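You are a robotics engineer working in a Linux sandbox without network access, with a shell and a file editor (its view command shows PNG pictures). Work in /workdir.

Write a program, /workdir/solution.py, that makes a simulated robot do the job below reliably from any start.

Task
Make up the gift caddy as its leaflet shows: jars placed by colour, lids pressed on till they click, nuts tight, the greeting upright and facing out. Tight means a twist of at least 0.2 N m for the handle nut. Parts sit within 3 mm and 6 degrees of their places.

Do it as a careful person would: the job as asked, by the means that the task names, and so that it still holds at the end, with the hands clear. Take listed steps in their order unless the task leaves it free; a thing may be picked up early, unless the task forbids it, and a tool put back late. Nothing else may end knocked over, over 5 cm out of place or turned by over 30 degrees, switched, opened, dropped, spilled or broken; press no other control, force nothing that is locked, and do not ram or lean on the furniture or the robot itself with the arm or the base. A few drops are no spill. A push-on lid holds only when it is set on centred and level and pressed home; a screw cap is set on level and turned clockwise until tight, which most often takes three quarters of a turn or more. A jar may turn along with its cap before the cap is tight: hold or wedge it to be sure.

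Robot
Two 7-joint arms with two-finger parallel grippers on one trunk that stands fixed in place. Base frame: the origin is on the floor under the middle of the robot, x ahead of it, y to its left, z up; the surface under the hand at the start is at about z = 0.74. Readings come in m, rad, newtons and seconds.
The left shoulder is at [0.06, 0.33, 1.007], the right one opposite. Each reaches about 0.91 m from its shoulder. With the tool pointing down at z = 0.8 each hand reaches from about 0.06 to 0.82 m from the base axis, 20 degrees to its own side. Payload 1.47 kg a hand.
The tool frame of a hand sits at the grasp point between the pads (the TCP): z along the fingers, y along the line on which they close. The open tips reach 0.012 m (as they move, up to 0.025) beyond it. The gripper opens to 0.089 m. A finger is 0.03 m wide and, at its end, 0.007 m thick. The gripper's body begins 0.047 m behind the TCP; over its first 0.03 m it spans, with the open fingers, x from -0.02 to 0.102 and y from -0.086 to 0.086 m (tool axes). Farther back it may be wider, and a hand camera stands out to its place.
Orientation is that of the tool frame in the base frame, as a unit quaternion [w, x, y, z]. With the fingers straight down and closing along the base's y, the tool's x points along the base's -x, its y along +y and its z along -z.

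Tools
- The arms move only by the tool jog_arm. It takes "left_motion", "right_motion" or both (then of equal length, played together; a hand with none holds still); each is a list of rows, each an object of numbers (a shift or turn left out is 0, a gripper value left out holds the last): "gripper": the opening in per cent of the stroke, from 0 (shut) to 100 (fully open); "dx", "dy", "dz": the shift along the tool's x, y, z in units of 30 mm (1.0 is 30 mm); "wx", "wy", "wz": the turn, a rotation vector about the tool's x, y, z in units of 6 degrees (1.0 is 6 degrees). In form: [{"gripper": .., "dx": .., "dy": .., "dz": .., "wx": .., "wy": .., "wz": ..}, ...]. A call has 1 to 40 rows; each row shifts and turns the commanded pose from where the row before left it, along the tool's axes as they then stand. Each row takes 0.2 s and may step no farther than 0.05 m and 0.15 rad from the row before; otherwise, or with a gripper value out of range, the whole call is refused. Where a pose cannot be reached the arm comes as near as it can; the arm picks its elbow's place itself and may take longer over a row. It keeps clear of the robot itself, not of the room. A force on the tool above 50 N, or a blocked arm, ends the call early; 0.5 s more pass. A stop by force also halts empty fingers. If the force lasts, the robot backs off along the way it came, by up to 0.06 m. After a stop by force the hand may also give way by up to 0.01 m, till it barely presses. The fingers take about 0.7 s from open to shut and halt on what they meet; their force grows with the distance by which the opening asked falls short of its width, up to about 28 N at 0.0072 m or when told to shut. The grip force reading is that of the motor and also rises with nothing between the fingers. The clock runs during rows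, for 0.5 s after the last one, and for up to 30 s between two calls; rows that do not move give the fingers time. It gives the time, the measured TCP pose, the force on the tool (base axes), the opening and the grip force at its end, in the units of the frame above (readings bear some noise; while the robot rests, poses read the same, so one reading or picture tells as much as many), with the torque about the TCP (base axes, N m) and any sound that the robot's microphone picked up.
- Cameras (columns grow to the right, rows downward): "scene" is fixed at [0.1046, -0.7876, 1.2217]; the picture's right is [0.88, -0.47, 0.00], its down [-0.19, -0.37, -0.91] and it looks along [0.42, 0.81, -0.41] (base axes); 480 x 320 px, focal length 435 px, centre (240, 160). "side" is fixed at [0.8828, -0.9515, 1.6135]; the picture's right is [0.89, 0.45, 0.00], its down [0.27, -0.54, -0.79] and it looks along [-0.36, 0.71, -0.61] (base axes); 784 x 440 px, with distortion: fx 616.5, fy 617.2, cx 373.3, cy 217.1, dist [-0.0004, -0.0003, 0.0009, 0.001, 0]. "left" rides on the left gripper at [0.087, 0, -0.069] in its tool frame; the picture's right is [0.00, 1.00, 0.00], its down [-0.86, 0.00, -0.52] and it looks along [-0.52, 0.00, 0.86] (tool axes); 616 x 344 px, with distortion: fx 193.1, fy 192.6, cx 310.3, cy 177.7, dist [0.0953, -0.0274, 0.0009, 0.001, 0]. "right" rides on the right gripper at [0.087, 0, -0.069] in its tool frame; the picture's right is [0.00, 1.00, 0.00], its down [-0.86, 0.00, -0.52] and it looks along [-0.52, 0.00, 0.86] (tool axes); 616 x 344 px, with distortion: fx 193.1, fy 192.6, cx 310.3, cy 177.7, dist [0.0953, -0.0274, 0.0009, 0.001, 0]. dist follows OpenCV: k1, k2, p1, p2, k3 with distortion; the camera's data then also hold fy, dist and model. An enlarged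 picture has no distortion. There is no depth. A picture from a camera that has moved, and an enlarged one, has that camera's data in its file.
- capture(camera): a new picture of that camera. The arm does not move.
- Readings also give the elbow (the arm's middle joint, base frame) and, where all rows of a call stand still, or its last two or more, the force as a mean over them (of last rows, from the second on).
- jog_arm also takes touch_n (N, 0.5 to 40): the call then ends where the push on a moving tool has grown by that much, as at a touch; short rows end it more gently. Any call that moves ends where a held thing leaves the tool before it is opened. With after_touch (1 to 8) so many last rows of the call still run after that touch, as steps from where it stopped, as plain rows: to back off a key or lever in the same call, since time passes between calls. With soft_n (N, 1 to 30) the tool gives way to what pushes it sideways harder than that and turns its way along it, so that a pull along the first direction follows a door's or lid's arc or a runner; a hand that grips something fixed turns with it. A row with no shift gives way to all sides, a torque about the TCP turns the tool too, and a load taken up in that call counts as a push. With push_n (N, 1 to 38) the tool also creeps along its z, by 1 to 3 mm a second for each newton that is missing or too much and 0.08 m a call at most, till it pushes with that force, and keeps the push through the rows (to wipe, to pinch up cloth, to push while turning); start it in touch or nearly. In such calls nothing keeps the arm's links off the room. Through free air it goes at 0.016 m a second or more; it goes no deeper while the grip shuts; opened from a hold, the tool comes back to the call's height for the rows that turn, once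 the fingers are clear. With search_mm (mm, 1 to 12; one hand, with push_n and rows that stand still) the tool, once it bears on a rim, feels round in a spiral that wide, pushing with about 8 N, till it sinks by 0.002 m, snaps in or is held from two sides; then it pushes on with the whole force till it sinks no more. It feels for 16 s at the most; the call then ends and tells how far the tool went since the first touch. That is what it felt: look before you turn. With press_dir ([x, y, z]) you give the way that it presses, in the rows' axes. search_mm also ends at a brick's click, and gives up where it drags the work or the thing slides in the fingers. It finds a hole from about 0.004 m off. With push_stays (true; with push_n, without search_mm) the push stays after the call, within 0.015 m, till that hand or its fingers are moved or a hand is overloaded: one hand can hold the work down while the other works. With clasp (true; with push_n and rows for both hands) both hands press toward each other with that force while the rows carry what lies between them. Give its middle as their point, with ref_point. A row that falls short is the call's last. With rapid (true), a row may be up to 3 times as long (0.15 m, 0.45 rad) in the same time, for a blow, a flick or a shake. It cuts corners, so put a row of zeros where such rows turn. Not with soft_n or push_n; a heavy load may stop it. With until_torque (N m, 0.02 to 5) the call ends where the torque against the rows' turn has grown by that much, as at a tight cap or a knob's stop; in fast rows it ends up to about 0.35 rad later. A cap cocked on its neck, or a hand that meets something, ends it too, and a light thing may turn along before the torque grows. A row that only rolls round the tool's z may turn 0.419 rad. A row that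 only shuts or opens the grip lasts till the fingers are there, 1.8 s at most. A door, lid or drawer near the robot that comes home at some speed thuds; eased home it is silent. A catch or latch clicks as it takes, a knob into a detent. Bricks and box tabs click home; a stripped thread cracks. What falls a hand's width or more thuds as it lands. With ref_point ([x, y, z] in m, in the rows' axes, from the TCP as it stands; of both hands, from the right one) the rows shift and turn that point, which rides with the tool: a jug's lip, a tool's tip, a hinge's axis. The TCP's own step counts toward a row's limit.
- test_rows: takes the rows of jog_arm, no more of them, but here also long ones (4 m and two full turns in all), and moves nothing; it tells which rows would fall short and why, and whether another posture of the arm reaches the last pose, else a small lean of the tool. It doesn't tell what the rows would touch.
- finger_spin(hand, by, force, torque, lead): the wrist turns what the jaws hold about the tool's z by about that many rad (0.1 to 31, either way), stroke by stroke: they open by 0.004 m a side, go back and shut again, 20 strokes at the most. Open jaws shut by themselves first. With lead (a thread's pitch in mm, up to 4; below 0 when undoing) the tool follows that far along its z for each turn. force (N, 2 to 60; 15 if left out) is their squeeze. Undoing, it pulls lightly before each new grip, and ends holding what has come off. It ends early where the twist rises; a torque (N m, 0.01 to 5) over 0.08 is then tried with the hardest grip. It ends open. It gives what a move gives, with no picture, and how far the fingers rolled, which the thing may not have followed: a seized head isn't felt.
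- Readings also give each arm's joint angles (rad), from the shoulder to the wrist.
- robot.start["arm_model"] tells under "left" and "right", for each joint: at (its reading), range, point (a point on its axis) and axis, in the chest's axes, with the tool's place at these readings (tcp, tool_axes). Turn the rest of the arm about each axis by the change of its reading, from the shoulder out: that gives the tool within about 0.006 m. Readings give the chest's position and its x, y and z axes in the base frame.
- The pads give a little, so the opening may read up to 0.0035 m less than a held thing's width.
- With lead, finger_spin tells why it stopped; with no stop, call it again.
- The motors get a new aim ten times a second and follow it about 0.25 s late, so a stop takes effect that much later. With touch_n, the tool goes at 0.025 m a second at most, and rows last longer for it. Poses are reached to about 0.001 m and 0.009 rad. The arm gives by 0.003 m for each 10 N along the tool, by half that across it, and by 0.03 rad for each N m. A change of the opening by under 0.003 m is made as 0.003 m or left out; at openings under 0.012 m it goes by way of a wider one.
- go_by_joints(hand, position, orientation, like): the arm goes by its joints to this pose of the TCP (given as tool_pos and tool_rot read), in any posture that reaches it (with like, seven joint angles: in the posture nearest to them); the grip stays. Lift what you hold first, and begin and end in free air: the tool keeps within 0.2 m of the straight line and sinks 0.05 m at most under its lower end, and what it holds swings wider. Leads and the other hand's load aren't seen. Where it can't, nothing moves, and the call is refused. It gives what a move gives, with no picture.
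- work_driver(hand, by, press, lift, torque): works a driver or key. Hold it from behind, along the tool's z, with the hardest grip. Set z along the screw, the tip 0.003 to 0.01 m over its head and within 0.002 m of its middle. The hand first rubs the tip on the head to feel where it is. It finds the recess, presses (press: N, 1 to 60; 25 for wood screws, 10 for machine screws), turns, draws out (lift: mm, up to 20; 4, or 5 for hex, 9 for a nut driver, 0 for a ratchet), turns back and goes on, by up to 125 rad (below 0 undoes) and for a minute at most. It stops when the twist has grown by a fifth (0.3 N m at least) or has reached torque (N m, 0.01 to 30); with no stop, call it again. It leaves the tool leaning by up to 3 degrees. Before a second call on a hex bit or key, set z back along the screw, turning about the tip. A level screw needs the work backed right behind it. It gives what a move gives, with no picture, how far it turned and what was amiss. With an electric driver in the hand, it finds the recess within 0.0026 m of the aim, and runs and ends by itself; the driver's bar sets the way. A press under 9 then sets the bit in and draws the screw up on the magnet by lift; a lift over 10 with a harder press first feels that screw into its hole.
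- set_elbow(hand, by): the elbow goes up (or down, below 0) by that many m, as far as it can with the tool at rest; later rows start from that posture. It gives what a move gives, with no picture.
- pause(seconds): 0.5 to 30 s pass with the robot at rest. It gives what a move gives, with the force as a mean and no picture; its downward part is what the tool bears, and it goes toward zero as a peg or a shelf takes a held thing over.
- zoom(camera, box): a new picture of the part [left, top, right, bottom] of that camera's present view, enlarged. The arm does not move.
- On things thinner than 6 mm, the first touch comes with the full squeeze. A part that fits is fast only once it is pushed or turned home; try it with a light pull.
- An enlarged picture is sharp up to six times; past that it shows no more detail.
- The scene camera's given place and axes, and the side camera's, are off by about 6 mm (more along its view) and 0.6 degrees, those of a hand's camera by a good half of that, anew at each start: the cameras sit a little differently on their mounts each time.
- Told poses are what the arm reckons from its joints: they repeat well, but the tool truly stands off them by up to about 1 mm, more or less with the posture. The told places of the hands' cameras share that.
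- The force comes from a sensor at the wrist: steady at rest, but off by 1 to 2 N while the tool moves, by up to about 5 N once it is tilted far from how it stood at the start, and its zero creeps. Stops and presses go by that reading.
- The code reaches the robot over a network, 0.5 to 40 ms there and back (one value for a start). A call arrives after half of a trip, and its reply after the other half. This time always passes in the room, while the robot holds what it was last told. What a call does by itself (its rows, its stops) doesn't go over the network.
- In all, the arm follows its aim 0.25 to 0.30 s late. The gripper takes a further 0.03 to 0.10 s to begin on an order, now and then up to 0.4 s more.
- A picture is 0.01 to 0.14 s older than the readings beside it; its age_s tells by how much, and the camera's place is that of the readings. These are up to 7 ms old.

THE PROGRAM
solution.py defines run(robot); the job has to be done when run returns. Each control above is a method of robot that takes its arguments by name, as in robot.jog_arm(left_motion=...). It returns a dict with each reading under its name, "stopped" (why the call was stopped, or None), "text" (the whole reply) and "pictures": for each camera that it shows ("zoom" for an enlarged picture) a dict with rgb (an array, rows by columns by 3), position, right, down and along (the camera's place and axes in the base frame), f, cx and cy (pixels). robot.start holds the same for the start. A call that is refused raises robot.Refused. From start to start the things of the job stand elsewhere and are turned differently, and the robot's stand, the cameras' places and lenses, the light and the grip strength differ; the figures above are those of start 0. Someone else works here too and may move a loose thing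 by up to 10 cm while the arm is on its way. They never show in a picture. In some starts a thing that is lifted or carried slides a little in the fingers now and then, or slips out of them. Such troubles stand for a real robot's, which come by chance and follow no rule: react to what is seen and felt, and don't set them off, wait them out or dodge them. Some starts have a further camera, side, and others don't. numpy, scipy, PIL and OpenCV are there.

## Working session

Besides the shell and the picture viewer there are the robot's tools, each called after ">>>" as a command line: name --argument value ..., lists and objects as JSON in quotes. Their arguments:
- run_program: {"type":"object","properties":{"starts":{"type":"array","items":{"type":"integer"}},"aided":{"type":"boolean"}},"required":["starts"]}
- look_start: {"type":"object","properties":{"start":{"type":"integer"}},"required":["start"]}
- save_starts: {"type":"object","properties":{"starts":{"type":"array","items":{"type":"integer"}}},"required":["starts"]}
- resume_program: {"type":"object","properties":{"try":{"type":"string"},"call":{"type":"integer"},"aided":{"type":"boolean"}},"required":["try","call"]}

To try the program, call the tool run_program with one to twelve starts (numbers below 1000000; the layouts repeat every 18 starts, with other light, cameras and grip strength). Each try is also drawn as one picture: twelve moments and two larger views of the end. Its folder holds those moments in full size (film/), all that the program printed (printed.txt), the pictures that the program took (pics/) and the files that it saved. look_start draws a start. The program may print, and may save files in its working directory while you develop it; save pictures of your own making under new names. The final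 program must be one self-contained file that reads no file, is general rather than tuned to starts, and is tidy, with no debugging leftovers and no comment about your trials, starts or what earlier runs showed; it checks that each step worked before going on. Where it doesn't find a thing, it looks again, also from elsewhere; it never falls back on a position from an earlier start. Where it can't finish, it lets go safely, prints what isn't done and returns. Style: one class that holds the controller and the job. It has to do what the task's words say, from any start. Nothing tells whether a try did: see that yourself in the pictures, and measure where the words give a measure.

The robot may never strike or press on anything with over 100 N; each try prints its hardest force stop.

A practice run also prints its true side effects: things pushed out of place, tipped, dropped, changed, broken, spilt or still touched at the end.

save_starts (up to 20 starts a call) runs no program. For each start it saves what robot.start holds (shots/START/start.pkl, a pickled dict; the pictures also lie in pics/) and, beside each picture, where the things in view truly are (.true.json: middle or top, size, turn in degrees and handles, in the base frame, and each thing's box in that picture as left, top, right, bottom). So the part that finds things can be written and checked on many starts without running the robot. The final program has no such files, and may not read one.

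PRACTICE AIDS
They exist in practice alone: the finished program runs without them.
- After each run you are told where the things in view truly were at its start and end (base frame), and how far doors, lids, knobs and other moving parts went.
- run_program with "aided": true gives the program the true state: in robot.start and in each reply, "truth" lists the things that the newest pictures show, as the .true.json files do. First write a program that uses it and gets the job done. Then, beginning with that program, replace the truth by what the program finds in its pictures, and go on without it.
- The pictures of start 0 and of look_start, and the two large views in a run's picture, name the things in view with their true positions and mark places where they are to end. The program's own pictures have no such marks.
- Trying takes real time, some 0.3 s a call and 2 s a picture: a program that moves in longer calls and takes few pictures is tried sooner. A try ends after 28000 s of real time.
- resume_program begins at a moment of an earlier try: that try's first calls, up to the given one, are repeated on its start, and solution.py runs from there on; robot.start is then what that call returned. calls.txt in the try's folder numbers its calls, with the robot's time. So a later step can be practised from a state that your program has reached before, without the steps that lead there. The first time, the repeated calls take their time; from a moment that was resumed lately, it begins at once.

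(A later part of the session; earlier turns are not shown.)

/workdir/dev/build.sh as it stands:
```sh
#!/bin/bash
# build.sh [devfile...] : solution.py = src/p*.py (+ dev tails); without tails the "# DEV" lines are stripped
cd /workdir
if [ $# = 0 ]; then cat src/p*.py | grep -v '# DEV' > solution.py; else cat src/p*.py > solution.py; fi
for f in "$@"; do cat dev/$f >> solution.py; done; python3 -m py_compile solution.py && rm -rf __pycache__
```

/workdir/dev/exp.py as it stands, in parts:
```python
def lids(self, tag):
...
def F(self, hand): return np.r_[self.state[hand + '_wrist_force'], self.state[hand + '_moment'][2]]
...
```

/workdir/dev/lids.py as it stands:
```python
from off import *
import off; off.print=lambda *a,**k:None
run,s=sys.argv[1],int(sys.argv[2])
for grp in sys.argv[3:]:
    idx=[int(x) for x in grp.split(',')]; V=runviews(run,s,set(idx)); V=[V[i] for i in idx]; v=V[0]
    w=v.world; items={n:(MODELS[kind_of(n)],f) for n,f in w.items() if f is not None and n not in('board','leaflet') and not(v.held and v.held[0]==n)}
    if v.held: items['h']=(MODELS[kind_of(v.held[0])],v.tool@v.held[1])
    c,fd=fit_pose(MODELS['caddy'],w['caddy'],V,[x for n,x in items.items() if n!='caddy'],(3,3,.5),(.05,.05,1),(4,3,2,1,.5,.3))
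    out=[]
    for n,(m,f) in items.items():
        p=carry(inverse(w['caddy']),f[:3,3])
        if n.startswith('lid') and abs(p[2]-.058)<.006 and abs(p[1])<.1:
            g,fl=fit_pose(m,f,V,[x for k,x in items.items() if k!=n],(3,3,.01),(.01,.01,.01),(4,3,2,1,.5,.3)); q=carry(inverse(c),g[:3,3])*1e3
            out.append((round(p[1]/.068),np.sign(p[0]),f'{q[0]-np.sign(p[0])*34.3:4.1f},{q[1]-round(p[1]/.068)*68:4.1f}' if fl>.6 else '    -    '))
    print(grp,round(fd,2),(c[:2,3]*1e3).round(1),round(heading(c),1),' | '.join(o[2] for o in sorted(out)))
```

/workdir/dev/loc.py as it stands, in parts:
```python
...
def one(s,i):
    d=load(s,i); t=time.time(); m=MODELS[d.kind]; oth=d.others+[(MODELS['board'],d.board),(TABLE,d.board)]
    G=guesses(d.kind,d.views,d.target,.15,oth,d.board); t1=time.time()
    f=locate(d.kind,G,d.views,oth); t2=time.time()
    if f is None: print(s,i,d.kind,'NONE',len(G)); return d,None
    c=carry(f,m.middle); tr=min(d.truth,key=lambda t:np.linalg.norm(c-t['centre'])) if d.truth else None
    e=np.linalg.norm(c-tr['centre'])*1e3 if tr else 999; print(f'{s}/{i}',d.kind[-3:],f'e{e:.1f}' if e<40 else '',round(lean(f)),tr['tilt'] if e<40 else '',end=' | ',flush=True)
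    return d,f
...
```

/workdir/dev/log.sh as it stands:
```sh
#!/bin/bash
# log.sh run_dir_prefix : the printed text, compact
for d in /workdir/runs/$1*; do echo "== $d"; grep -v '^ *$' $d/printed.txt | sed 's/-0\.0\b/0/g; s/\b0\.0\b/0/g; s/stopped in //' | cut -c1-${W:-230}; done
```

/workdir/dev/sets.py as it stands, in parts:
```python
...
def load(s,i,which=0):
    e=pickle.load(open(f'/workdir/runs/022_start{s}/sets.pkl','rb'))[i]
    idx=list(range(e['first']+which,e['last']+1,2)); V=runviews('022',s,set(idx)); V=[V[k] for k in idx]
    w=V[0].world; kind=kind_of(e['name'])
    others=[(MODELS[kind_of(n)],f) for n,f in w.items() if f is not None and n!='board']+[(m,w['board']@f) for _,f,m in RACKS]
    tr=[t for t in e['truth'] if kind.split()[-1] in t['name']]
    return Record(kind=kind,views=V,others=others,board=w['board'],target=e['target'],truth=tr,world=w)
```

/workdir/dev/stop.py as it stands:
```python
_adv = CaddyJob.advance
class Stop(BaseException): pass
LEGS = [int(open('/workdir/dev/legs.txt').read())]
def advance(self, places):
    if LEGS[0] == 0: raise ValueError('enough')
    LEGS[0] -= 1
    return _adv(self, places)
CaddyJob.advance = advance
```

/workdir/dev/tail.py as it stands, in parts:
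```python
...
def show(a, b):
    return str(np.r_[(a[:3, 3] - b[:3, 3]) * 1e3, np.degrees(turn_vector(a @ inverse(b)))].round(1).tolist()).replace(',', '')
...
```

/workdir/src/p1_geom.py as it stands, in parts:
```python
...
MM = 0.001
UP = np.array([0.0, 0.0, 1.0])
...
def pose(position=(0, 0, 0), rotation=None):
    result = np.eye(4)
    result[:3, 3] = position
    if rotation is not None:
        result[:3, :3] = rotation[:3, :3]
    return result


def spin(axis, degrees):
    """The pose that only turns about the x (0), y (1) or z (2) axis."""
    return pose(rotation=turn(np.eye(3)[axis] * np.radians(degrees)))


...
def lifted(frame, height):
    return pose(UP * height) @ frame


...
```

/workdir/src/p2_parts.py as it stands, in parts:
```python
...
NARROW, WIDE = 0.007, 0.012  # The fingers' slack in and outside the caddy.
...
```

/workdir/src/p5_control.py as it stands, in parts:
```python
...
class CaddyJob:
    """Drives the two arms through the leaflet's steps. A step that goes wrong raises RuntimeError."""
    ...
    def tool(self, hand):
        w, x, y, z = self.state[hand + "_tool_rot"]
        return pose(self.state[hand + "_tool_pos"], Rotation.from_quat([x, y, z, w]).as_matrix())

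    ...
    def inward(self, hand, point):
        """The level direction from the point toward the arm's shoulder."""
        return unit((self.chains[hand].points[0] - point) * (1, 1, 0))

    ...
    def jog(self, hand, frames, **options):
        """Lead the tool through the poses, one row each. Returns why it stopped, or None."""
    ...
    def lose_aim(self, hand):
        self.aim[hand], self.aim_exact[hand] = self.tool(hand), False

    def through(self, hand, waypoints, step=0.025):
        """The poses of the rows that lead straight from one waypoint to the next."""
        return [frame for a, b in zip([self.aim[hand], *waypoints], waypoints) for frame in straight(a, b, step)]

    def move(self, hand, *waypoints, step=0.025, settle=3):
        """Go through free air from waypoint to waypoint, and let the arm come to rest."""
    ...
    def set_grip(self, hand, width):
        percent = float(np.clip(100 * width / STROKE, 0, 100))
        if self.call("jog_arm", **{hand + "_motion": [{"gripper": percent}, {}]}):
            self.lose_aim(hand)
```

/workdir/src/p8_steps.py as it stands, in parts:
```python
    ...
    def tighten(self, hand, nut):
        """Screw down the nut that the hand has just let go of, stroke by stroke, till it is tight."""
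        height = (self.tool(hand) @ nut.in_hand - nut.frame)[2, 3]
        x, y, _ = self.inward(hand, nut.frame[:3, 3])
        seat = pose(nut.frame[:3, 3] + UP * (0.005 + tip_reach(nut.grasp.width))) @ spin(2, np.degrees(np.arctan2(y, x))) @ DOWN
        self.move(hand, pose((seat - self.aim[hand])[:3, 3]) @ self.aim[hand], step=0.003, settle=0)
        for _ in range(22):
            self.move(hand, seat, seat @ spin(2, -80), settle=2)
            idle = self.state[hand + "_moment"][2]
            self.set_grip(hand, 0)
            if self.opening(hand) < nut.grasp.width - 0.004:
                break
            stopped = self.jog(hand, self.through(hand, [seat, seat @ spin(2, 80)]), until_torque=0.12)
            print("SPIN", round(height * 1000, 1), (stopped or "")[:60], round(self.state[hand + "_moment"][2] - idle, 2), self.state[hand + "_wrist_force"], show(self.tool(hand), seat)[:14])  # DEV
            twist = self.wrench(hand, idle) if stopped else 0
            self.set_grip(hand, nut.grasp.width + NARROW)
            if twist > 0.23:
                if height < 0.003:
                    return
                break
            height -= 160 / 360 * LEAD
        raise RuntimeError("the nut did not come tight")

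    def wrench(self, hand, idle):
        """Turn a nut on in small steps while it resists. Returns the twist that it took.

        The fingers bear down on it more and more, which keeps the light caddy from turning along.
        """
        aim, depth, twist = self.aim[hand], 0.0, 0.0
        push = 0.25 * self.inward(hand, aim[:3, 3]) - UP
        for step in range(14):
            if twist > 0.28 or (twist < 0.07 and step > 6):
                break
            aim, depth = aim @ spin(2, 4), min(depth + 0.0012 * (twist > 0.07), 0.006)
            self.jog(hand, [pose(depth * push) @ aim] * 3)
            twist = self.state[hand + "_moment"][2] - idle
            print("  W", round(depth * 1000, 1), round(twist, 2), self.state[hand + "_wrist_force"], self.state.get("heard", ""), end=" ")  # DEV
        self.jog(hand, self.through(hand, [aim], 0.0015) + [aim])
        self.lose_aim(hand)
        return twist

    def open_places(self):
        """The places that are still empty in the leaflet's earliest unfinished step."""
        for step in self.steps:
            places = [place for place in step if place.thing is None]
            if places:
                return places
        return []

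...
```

```bash
cd /workdir/dev && python3 lids.py 032 8 2,4 5,8 12,14 15,18 27,29 31,33; cd ..; W=420 dev/log.sh 032 | grep "^SPIN"; ls runs/032_start8 | grep -v ck_; ls runs/032_start8/film
```

```text
2,4 0.87 [576.7  18.4] 0.1 -0.4, 1.4 |  1.3,-1.5 |     -     |  1.0,-2.7 |  0.3,-1.0 |  0.4,-0.6
5,8 0.87 [576.   17.9] -0.1 -0.1, 3.2 |  0.3, 0.1 |  0.2,-1.5 | -0.6,-1.0 |  2.1,-0.3 |  1.9,-0.4
12,14 0.85 [576.1  19.2] -0.0 -0.2, 0.9 |  0.9,-0.7 |     -     |     -     |  4.4,-4.2 |  1.6,-2.3
15,18 0.8 [576.1  18.2] -0.2 -0.4, 2.4 |  0.5, 0.2 |  0.9,-1.2 | -0.5, 0.5 |     -     |  1.7,-2.1
27,29 0.83 [576.4  18.9] -0.2 -1.0, 0.8 |  1.1,-1.9 |  0.3,-2.0 |  1.4,-2.7 |     -     |  1.5,-0.2
31,33 0.8 [576.1  19.4] -0.2 -0.8, 2.2 |  1.8,-3.1 |  0.2,-2.2 |  2.2,-3.0 |     -     |  0.9,-1.0
SPIN 6.1  -0.02 [0.3, -0.5, -3.0] [-0.2 -0.3 -0.
SPIN 5.6  -0.02 [0.4, -1.5, -1.8] [0.7 -0.3 -0.5
SPIN 5.2  -0.01 [0.6, 0.5, -2.0] [-0.4 -0.3 -0.
SPIN 4.7  0 [0.2, -0.5, -2.7] [0.1 0 -1.0
SPIN 4.3  -0.03 [0.3, -0.4, -2.8] [0 0 -1.3
SPIN 3.9  -0.02 [0.4, -0.9, -2.8] [0.2 -0.4 -1.1
SPIN 3.4  -0.02 [0.3, -0.5, -3.0] [-0.5 -0.3 -0.
SPIN 3.0  -0.02 [0.2, -0.6, -2.5] [0.2 -0.6 -1.1
SPIN 2.5  -0.02 [0, -0.6, -2.9] [-0.4 -0.1 -0.
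SPIN 2.1  -0.02 [0.6, -1.3, -3.7] [0.5 -0.2 -1.1
SPIN 1.6  0 [0.4, -0.3, -2.6] [-0.1 -0.1 -1.
SPIN 1.2  -0.02 [0.3, -0.7, -2.6] [-0.5 0.2 -0.9
SPIN 0.7  -0.01 [0.8, 0.7, -2.0] [0.2 0 -0.9
SPIN 0.3 row 13 (right hand): the torque grew by the amoun -0.13 [0.7, -0.3, -0.6] [0 -0.1 -0.2
SPIN 7.0  -0.03 [1.0, -0.3, -2.0] [0 0.2 -0.8
SPIN 6.5  -0.03 [1.0, 0.1, -2.6] [-0.2 0.6 -1.3
SPIN 6.1  -0.02 [1.2, 0.1, -2.7] [-0.1 0.1 -0.9
SPIN 5.7  -0.03 [1.2, 0.4, -2.9] [-0.1 -0.2 -1.
SPIN 5.2  0.01 [1.1, 0, -2.7] [-0.6 -0.1 -1.
SPIN 4.8  -0.02 [1.2, -0.1, -2.8] [-0.3 -0.1 -1.
SPIN 4.3  -0.03 [1.2, -0.1, -3.2] [0.2 -0.4 -0.9
SPIN 3.9  -0.03 [1.3, -0.2, -2.9] [-0.1 0 -0.
SPIN 3.4  -0.02 [1.1, -0.1, -2.9] [-0.3 -0.2 -1.
SPIN 3.0  -0.03 [1.2, -0.1, -3.0] [-0.2 -0.2 -1.
SPIN 2.5  -0.02 [1.2, -0.5, -2.6] [0.3 -0.3 -1.2
SPIN 2.1  -0.01 [1.1, -0.1, -2.8] [-0.5 -0.3 -0.
SPIN 1.7  -0.01 [1.4, -0.3, -2.8] [-0.3 0.1 -0.9
SPIN 1.2 row 12 (right hand): the torque grew by the amoun -0.06 [0.8, -1.0, -1.0] [-0.2 0.1 -1.1
calls.txt
film
film.png
log.pkl
pics
printed.txt
solution.py
views.pkl
00_1103s.png
01_1163s.png
02_1226s.png
03_1226s.png
04_1295s.png
05_1363s.png
06_1440s.png
07_1519s.png
08_1600s.png
09_1600s.png
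10_1687s.png
11_1704s.png
```

```bash
cd /workdir && python3 - <<'P'
s=open('src/p8_steps.py').read()
s=s.replace('''        self.move(hand, pose((seat - self.aim[hand])[:3, 3]) @ self.aim[hand], step=0.003, settle=0)
        for _ in range(22):
            self.move(hand, seat, seat @ spin(2, -80), settle=2)
''','''        fed = lifted(seat, -0.0012)
        for _ in range(22):
            self.move(hand, pose((seat - self.aim[hand])[:3, 3]) @ self.aim[hand], seat, seat @ spin(2, -80), settle=2)
''')
s=s.replace("self.through(hand, [seat, seat @ spin(2, 80)]), until_torque=0.12)","self.through(hand, [seat, fed, fed @ spin(2, 80)]), until_torque=0.12)")
open('src/p8_steps.py','w').write(s)
e=open('dev/exp.py').read()
l=e[:e.index('def F(')]
open('dev/stop.py','w').write(l+'''_adv = CaddyJob.advance
LEGS = [int(open('/workdir/dev/legs.txt').read())]
def advance(self, places):
    if LEGS[0] == 0:
        if all(p.thing for p in self.steps[3]) and not any(self.held.values()): lids(self, 'end')
        raise ValueError('enough')
    LEGS[0] -= 1
    return _adv(self, places)
CaddyJob.advance = advance
''')
P
echo 5 > dev/legs.txt; dev/build.sh tail.py stop.py
```

```text
(no output)
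```

>>> resume_program --try "024_start8" --call 653

```text
start 8: the program ran to its end; ended at 1455 s after 139 calls; force stops 0; side effects: none; picture: runs/033_start8/film.png
truly, at the start (base frame, m): gift caddy middle [0.57, 0.02, 0.825], turned -90.0 degrees; long divider middle [0.67, -0.24, 0.77], turned -90.0 degrees; short divider middle [0.605, -0.22, 0.77], turned -90.0 degrees; short divider middle [0.54, -0.22, 0.77], turned -90.0 degrees; plain roll jar middle [0.588, 0.269, 0.782], turned -90.0 degrees; plain roll jar middle [0.675, 0.397, 0.782], turned 113.0 degrees; seaweed roll jar middle [0.673, 0.183, 0.782], turned -90.0 degrees; seaweed roll jar middle [0.588, 0.355, 0.782], turned -90.0 degrees; chilli roll jar middle [0.588, 0.183, 0.782], turned -90.0 degrees; chilli roll jar middle [0.673, 0.269, 0.782], turned -90.0 degrees; carrying bar middle [0.425, 0.02, 0.758], turned -90.0 degrees; greeting plaque middle [0.465, -0.18, 0.774], turned -90.0 degrees; handle nut middle [0.418, -0.261, 0.759], turned 95.0 degrees; handle nut middle [0.388, -0.371, 0.75], turned -16.0 degrees; jar lid middle [0.405, 0.252, 0.759], turned 5.0 degrees; jar lid middle [0.522, 0.406, 0.757], turned 93.0 degrees
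truly, at the end (base frame, m): gift caddy middle [0.571, 0.02, 0.825], turned -90.0 degrees; long divider middle [0.576, 0.021, 0.778], turned -90.0 degrees; short divider middle [0.576, 0.054, 0.778], turned 180.0 degrees; short divider middle [0.576, -0.014, 0.778], turned 180.0 degrees; plain roll jar middle [0.543, 0.088, 0.79], turned -39.0 degrees; plain roll jar middle [0.61, 0.087, 0.79], turned 48.0 degrees; seaweed roll jar middle [0.541, 0.018, 0.79], turned -114.0 degrees; seaweed roll jar middle [0.609, 0.02, 0.79], turned -63.0 degrees; chilli roll jar middle [0.54, -0.047, 0.79], turned -52.0 degrees; chilli roll jar middle [0.61, -0.048, 0.79], turned -67.0 degrees; carrying bar middle [0.576, 0.019, 0.883], turned -90.0 degrees; greeting plaque middle [0.465, -0.18, 0.774], turned -90.0 degrees; handle nut middle [0.576, 0.128, 0.896], turned -154.0 degrees; handle nut middle [0.388, -0.371, 0.75], turned -17.0 degrees; jar lid middle [0.609, 0.02, 0.817], turned 64.0 degrees; jar lid middle [0.54, -0.047, 0.817], turned -48.0 degrees
```

```bash
cd /workdir; W=420 dev/log.sh 033 | head -50
```

```text
== /workdir/runs/033_start8
CK 653 LEG 1104.6 right place
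Setback: the nut slipped out
[1] [2] [3] [4] [5] [6] TRACK 0.86 [-0.3 0.2 -0.8 0 0 0.3] CONFIRM plaque 18 0.91 [-0.3 0.6 0 0 0 -0.3]
  LOC nut 0.6 0.86 1.1 1371 [ 432.7 -155.9  765.6] 153 False
  LOC nut 0.61 0.92 2.8 1056 [ 433.1 -153.   765.1] 28 False
  LOC nut 0.87 0.95 0 994 [ 432.8 -154.9  759. ] 0 True
  LOC nut 0.6 0.9 2.9 1375 [ 432.8 -154.9  763.3] 174 False
  LOC nut 0.27 0 5.0 599 [575.6 -90.8 895.3] 3 False
  LOC nut 0.18 0 1.5 698 [575.4 -86.1 894.9] 175 False
FOUND nut 16 (array([ 433., -155.,  759.]), 0)
CK 673 [7] [8] [9] [10]   LOC nut 0.64 0.9 0 678 [ 433.3 -155.2  759. ] 0 True
  LOC nut 0.49 0.9 0 930 [ 433.1 -155.6  759. ] 180 True
STUDY nut 16 [0.5 -0.3 0 0 0 0]
CK 681 PLAN 1167.1 nut 16 right 180 1.5
[11] CONFIRM nut 16 0.64 [0.1 -0.3 0 0 0 0]
[12] CONFIRM nut 16 0.88 [-0.4 1.3 0 0 0 0]
GRIP right nut 16 27.8 [-0.3 -0.5 0.8 0 0.1 -0.3]
CK 688 LEG 1185.8 right place
[13] [14] TRACK 0.83 [0.4 -0.5 0.8 0 0 -0.4] [15] [16] ALIGN 0.81 0.3 -0.2 -0.1] HELD 0.69 [0.3 0.1 0 0 0.8 0] ARRIVE [-0.1 -0.2 0.6 0.1 0.1 0.1] LOWER row 7 ( [0.1 0.3 7.5 0.2 0 0.1] [-0.4, -1.2, -0.7]
SPIN 7.5  0 [1.4, -0.1, -0.2] [-0.2 -0.4 -0.
SPIN 7.0  0.01 [-1.0, -3.3, 1.7] [-0.1 -0.5 -0.
SPIN 6.6  -0.03 [0.5, -0.6, -1.2] [-0.5 -0.2 -1.
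SPIN 6.1  -0.01 [0.8, -0.3, -1.1] [0 0.3 -1.7
SPIN 5.7  0 [0.6, 0.2, -0.9] [-0.2 0.3 -1.0
SPIN 5.2  0.03 [0.7, 0.1, -0.6] [-0.1 0 -1.
SPIN 4.8  -0.01 [0.5, -0.6, -0.9] [0.2 0 -1.5
SPIN 4.4  0.03 [0.6, 0.1, -1.1] [-0.1 0.5 -1.2
SPIN 3.9  0.01 [0.8, 0.8, -0.2] [-0.1 0.3 -0.9
SPIN 3.5  0.01 [0.5, 0, -1.1] [-0.1 0.3 -1.4
SPIN 3.0  -0.04 [0.8, -0.4, -0.9] [-0.5 0 -1.
SPIN 2.6  0 [0.4, 0.6, -1.1] [-0.2 0.7 -1.3
SPIN 2.1  0 [0.7, -0.3, -0.8] [0.1 -0.2 -1.0
SPIN 1.7 row 14 (right hand): the torque grew by the amoun -0.09 [0.9, -0.1, -0.9] [0.1 0 -0.5
  W 0 0.13 [0.4, -1.2, -0.6]    W 1.2 0.24 [1.1, 0, 0.9]    W 2.4 0.2 [0.8, -0.9, 2.8]    W 3.6 0.16 [2.0, 0.3, 3.5]    W 4.8 0.17 [0.9, 0.3, 3.9]    W 6.0 0.01 [0.9, 0.8, 5.7]    W 6.0 0.04 [1.0, 0.4, 4.5]  SPIN 1.2 row 2 (right hand): the torque grew by the amount -0.12 [1.0, -0.8, -0.2] [-0.4 1.2 1.2 
  W 0 0.21 [1.6, 0.9, -0.7]    W 1.2 0.12 [1.1, 0.1, 1.2]    W 2.4 0.12 [3.1, 1.4, 1.8]    W 3.6 0.04 [1.9, 0.4, 3.0]    W 3.6 0.21 [3.0, 1.1, 2.9]    W 4.8 0.3 [3.0, 1.3, 4.2]  [17] [18] TRACK 0.91 [0.1 0.1 -0.1 0 0 -0.2] [19] [20] ALIGN 0.84 0.2 -0.1 -0.1] CONFIRM nut 16 0.68 [-0.4 0 0.6 0 0 0]
CK 778 DONE nut 16 [0.9 0.7] [-0.8 0.3 0.7 0 0 0.2]
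CK 778 LIDS end [575.5  19.8] -0.1  1.1, 0.4 |  0.7,-1.1 |  0.2,-2.0 | -0.7, 0.1 | 0, 0.3 | -0.5,-0.4
Traceback (most recent call last):
  File "solution.py", line 2480, in run
    j.work()
    ~~~~~~^^
  File "solution.py", line 2423, in work
    self.advance(self.open_places())
    ~~~~~~~~~~~~^^^^^^^^^^^^^^^^^^^^
  File "solution.py", line 2501, in advance
    raise ValueError('enough')
ValueError: enough
END 1455.1 413 {'jog_arm': (109, 388), 'go_by_joints': (7, 5), 'zoom': (23, 10)}
........................................
```

```bash
cd /workdir; python3 - <<'P'
import pickle, numpy as np
from scipy.spatial.transform import Rotation as R
for run in ('033','032'):
    L=pickle.load(open(f'runs/{run}_start8/log.pkl','rb'))
    idx=[i for i,(n,c,k,o) in enumerate(L) if o['stopped'] and 'torque' in o['stopped']]
    shown=set()
    for i0 in idx:
        for i in range(i0-1,i0+10):
            if i in shown: continue
            shown.add(i)
            n,c,k,o=L[i]
            if c!='jog_arm': break
            w,x,y,z=o['right_tool_rot']; M=R.from_quat([x,y,z,w]).as_matrix()
            print(n,list(k),o['right_tool_pos'],round(np.degrees(np.arctan2(M[1,0],M[0,0])),1),o['right_joint angles'][6],o['right_wrist_force'],o['right_moment'],o['right_opening'],o['right_gripper_force'],o['clock'])
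    print(L[idx[0]][3]['stopped'])
P
```

```text
752 [] [0.5769, 0.1277, 0.9184] 121.4 -1.342 [0.8, -0.3, -0.8] [0.03, 0.09, 0.03] 0.0274 27.7 1393.9
753 ['until_torque'] [0.5771, 0.1277, 0.9179] 43.7 -0.042 [0.9, -0.1, -0.9] [0.05, 0.1, -0.07] 0.0274 27.8 1397.5
754 [] [0.5771, 0.1277, 0.9179] 40.5 0.01 [0.4, -1.2, -0.6] [0.17, 0.23, 0.15] 0.0274 27.9 1398.6
755 [] [0.5772, 0.1277, 0.9179] 36.6 0.075 [1.1, 0.0, 0.9] [-0.08, 0.03, 0.26] 0.0274 27.8 1399.8
756 [] [0.5769, 0.1277, 0.9176] 32.5 0.143 [0.8, -0.9, 2.8] [0.09, 0.15, 0.22] 0.0278 27.9 1401.0
757 [] [0.5769, 0.1278, 0.9173] 28.2 0.215 [2.0, 0.3, 3.5] [0.15, 0.12, 0.18] 0.0278 28.2 1402.1
758 [] [0.577, 0.1275, 0.917] 24.4 0.278 [0.9, 0.3, 3.9] [0.03, 0.06, 0.19] 0.0278 28.0 1403.3
759 [] [0.5768, 0.1275, 0.9165] 20.1 0.351 [0.9, 0.8, 5.7] [0.02, 0.04, 0.03] 0.0274 28.5 1404.5
760 [] [0.5764, 0.1276, 0.9159] 16.0 0.419 [1.0, 0.4, 4.5] [0.05, 0.12, 0.06] 0.0266 28.1 1405.6
761 [] [0.5785, 0.1267, 0.9174] 15.6 0.422 [-0.1, -1.0, -2.8] [0.19, 0.14, -0.12] 0.0266 27.6 1408.2
762 [] [0.5773, 0.1279, 0.9183] 16.1 0.419 [0.7, -0.3, -0.7] [0.03, 0.09, 0.02] 0.0348 0.2 1410.1
764 [] [0.5765, 0.1293, 0.9197] 121.8 -1.339 [1.6, 0.7, 0.2] [0.05, 0.05, 0.05] 0.0278 27.9 1415.7
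765 ['until_torque'] [0.5766, 0.1289, 0.9196] 120.7 -1.319 [1.0, -0.8, -0.2] [0.01, 0.06, -0.1] 0.0278 28.6 1416.5
766 [] [0.5764, 0.1295, 0.9196] 117.6 -1.265 [1.6, 0.9, -0.7] [0.07, -0.02, 0.23] 0.0278 28.0 1417.7
767 [] [0.5765, 0.1297, 0.9195] 113.4 -1.196 [1.1, 0.1, 1.2] [0.03, 0.11, 0.14] 0.0278 27.4 1418.8
768 [] [0.5766, 0.1295, 0.9194] 109.3 -1.126 [3.1, 1.4, 1.8] [0.07, 0.06, 0.14] 0.0274 28.1 1420.0
769 [] [0.5766, 0.1293, 0.9193] 105.2 -1.058 [1.9, 0.4, 3.0] [0.05, 0.03, 0.06] 0.0266 27.7 1421.2
770 [] [0.5767, 0.1293, 0.9191] 101.6 -0.997 [3.0, 1.1, 2.9] [0.04, 0.05, 0.23] 0.0266 27.8 1422.3
771 [] [0.5768, 0.1293, 0.9189] 97.7 -0.934 [3.0, 1.3, 4.2] [0.02, 0.07, 0.32] 0.0266 27.9 1423.5
772 [] [0.5766, 0.1294, 0.9189] 97.5 -0.929 [2.7, -0.3, -2.5] [0.03, -0.12, 0.18] 0.0266 27.9 1425.1
773 [] [0.5755, 0.1292, 0.9201] 97.3 -0.927 [0.8, -0.3, -1.0] [0.01, 0.13, 0.02] 0.0352 0.1 1426.2
774 [] [0.576, 0.1296, 0.9429] 97.2 -0.93 [0.8, -0.3, -1.0] [0.01, 0.12, 0.03] 0.0352 0.0 1428.2
stopped in row 14 (right hand): the torque grew by the amount asked; the commanded pose is now the measured one
717 [] [0.5757, 0.1273, 0.9188] 121.6 -1.354 [0.4, 0.0, -0.5] [0.05, 0.04, 0.03] 0.0274 28.4 1327.1
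718 ['until_torque'] [0.5761, 0.1272, 0.9183] 40.4 0.0 [0.7, -0.3, -0.6] [0.03, 0.1, -0.1] 0.0266 28.5 1330.8
719 [] [0.5761, 0.1272, 0.9182] 36.8 0.059 [0.3, -0.4, -0.9] [0.03, 0.04, 0.18] 0.0266 27.4 1332.0
720 [] [0.5767, 0.1272, 0.9182] 32.9 0.124 [1.0, -0.4, 1.4] [-0.04, 0.08, 0.2] 0.0266 27.5 1333.2
721 [] [0.5764, 0.1271, 0.9181] 29.2 0.185 [3.1, 1.3, 2.0] [0.1, 0.07, 0.23] 0.0266 27.9 1334.3
722 [] [0.5764, 0.127, 0.918] 25.0 0.257 [2.2, 1.2, 2.7] [0.05, 0.02, 0.32] 0.0266 27.9 1335.5
723 [] [0.5765, 0.127, 0.918] 24.7 0.26 [0.5, 0.1, -0.1] [-0.09, 0.05, 0.2] 0.0266 28.2 1336.9
724 [] [0.5766, 0.127, 0.918] 24.7 0.26 [0.6, -0.1, -1.0] [0.0, 0.09, 0.03] 0.0352 0.0 1338.0
725 [] [0.5766, 0.127, 0.9419] 24.7 0.264 [0.6, -0.3, -1.0] [0.02, 0.09, 0.02] 0.0352 0.1 1340.0
805 [] [0.5755, -0.0873, 0.9177] 105.1 -1.335 [0.7, -0.6, -1.0] [0.06, 0.15, 0.04] 0.0266 28.0 1589.3
806 ['until_torque'] [0.575, -0.0875, 0.9171] 31.1 -0.091 [0.8, -1.0, -1.0] [0.17, 0.16, -0.03] 0.0266 27.6 1592.4
807 [] [0.575, -0.0875, 0.9171] 27.5 -0.03 [0.6, -0.7, -1.1] [0.12, 0.15, 0.2] 0.0266 27.3 1593.6
808 [] [0.575, -0.0876, 0.9171] 23.4 0.038 [0.4, -0.7, 1.1] [0.16, 0.12, 0.14] 0.0266 27.8 1594.8
809 [] [0.5751, -0.0876, 0.9171] 19.9 0.099 [-0.4, -1.2, 2.9] [0.01, 0.15, 0.31] 0.0266 28.4 1595.9
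810 [] [0.5748, -0.0877, 0.917] 15.7 0.166 [1.9, -0.3, 3.4] [0.04, 0.1, 0.39] 0.0274 27.3 1597.1
811 [] [0.5749, -0.0877, 0.917] 15.5 0.169 [1.1, -0.9, -0.7] [0.2, 0.09, 0.14] 0.0274 27.3 1598.5
812 [] [0.5749, -0.0877, 0.917] 15.5 0.169 [0.9, -0.6, -1.0] [0.07, 0.13, 0.04] 0.0352 0.0 1599.6
813 [] [0.5751, -0.0878, 0.9415] 15.5 0.171 [0.9, -0.4, -1.1] [0.05, 0.12, 0.03] 0.0352 0.1 1601.6
stopped in row 13 (right hand): the torque grew by the amount asked; the commanded pose is now the measured one
```

```bash
cd /workdir && python3 - <<'P'
s=open('src/p8_steps.py').read()
a=s.index('    def wrench(self'); b=s.index('    def open_places')
s=s[:a]+'''    def wrench(self, hand, idle):
        """Turn a nut on in small steps while it resists. Returns the greatest twist that it took.

        The fingers bear down on it more and more, which keeps the light caddy from turning along.
        """
        aim, depth, twist = self.aim[hand], 0.0, 0.0
        push = 0.12 * self.inward(hand, aim[:3, 3]) - UP
        for step in range(14):
            if twist > 0.27 or (twist < 0.07 and step > 6):
                break
            aim, depth = aim @ spin(2, 4), min(depth + 0.0012 * (twist > 0.07), 0.0036)
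            self.jog(hand, [pose(depth * push) @ aim] * 3)
            twist = max(twist, self.state[hand + "_moment"][2] - idle)
            print("  W", round(self.state[hand + "_moment"][2] - idle, 2), end=" ")  # DEV
        return twist

'''+s[b:]
s=s.replace('''            self.set_grip(hand, nut.grasp.width + NARROW)
            if twist > 0.23:
''','''            self.set_grip(hand, nut.grasp.width + NARROW)
            if abs((self.tool(hand) - self.aim[hand])[2, 3]) > 1.5 * MM:
                self.lose_aim(hand)
            if twist > 0.23:
''')
s=s.replace('''print("SPIN", round(height * 1000, 1), (stopped or "")[:60], round(self.state[hand + "_moment"][2] - idle, 2), self.state[hand + "_wrist_force"], show(self.tool(hand), seat)[:14])''','''print("SPIN", round(height * 1000, 1), (stopped or "")[11:50], np.round(self.state[hand + "_wrist_force"]).astype(int), end=" ")''')
open('src/p8_steps.py','w').write(s)
P
sed -i 's/locate(d.kind,G,d.views,oth)/locate(d.kind,G,d.views,oth,[])/' dev/loc.py
dev/build.sh tail.py
```

```text
(no output)
```

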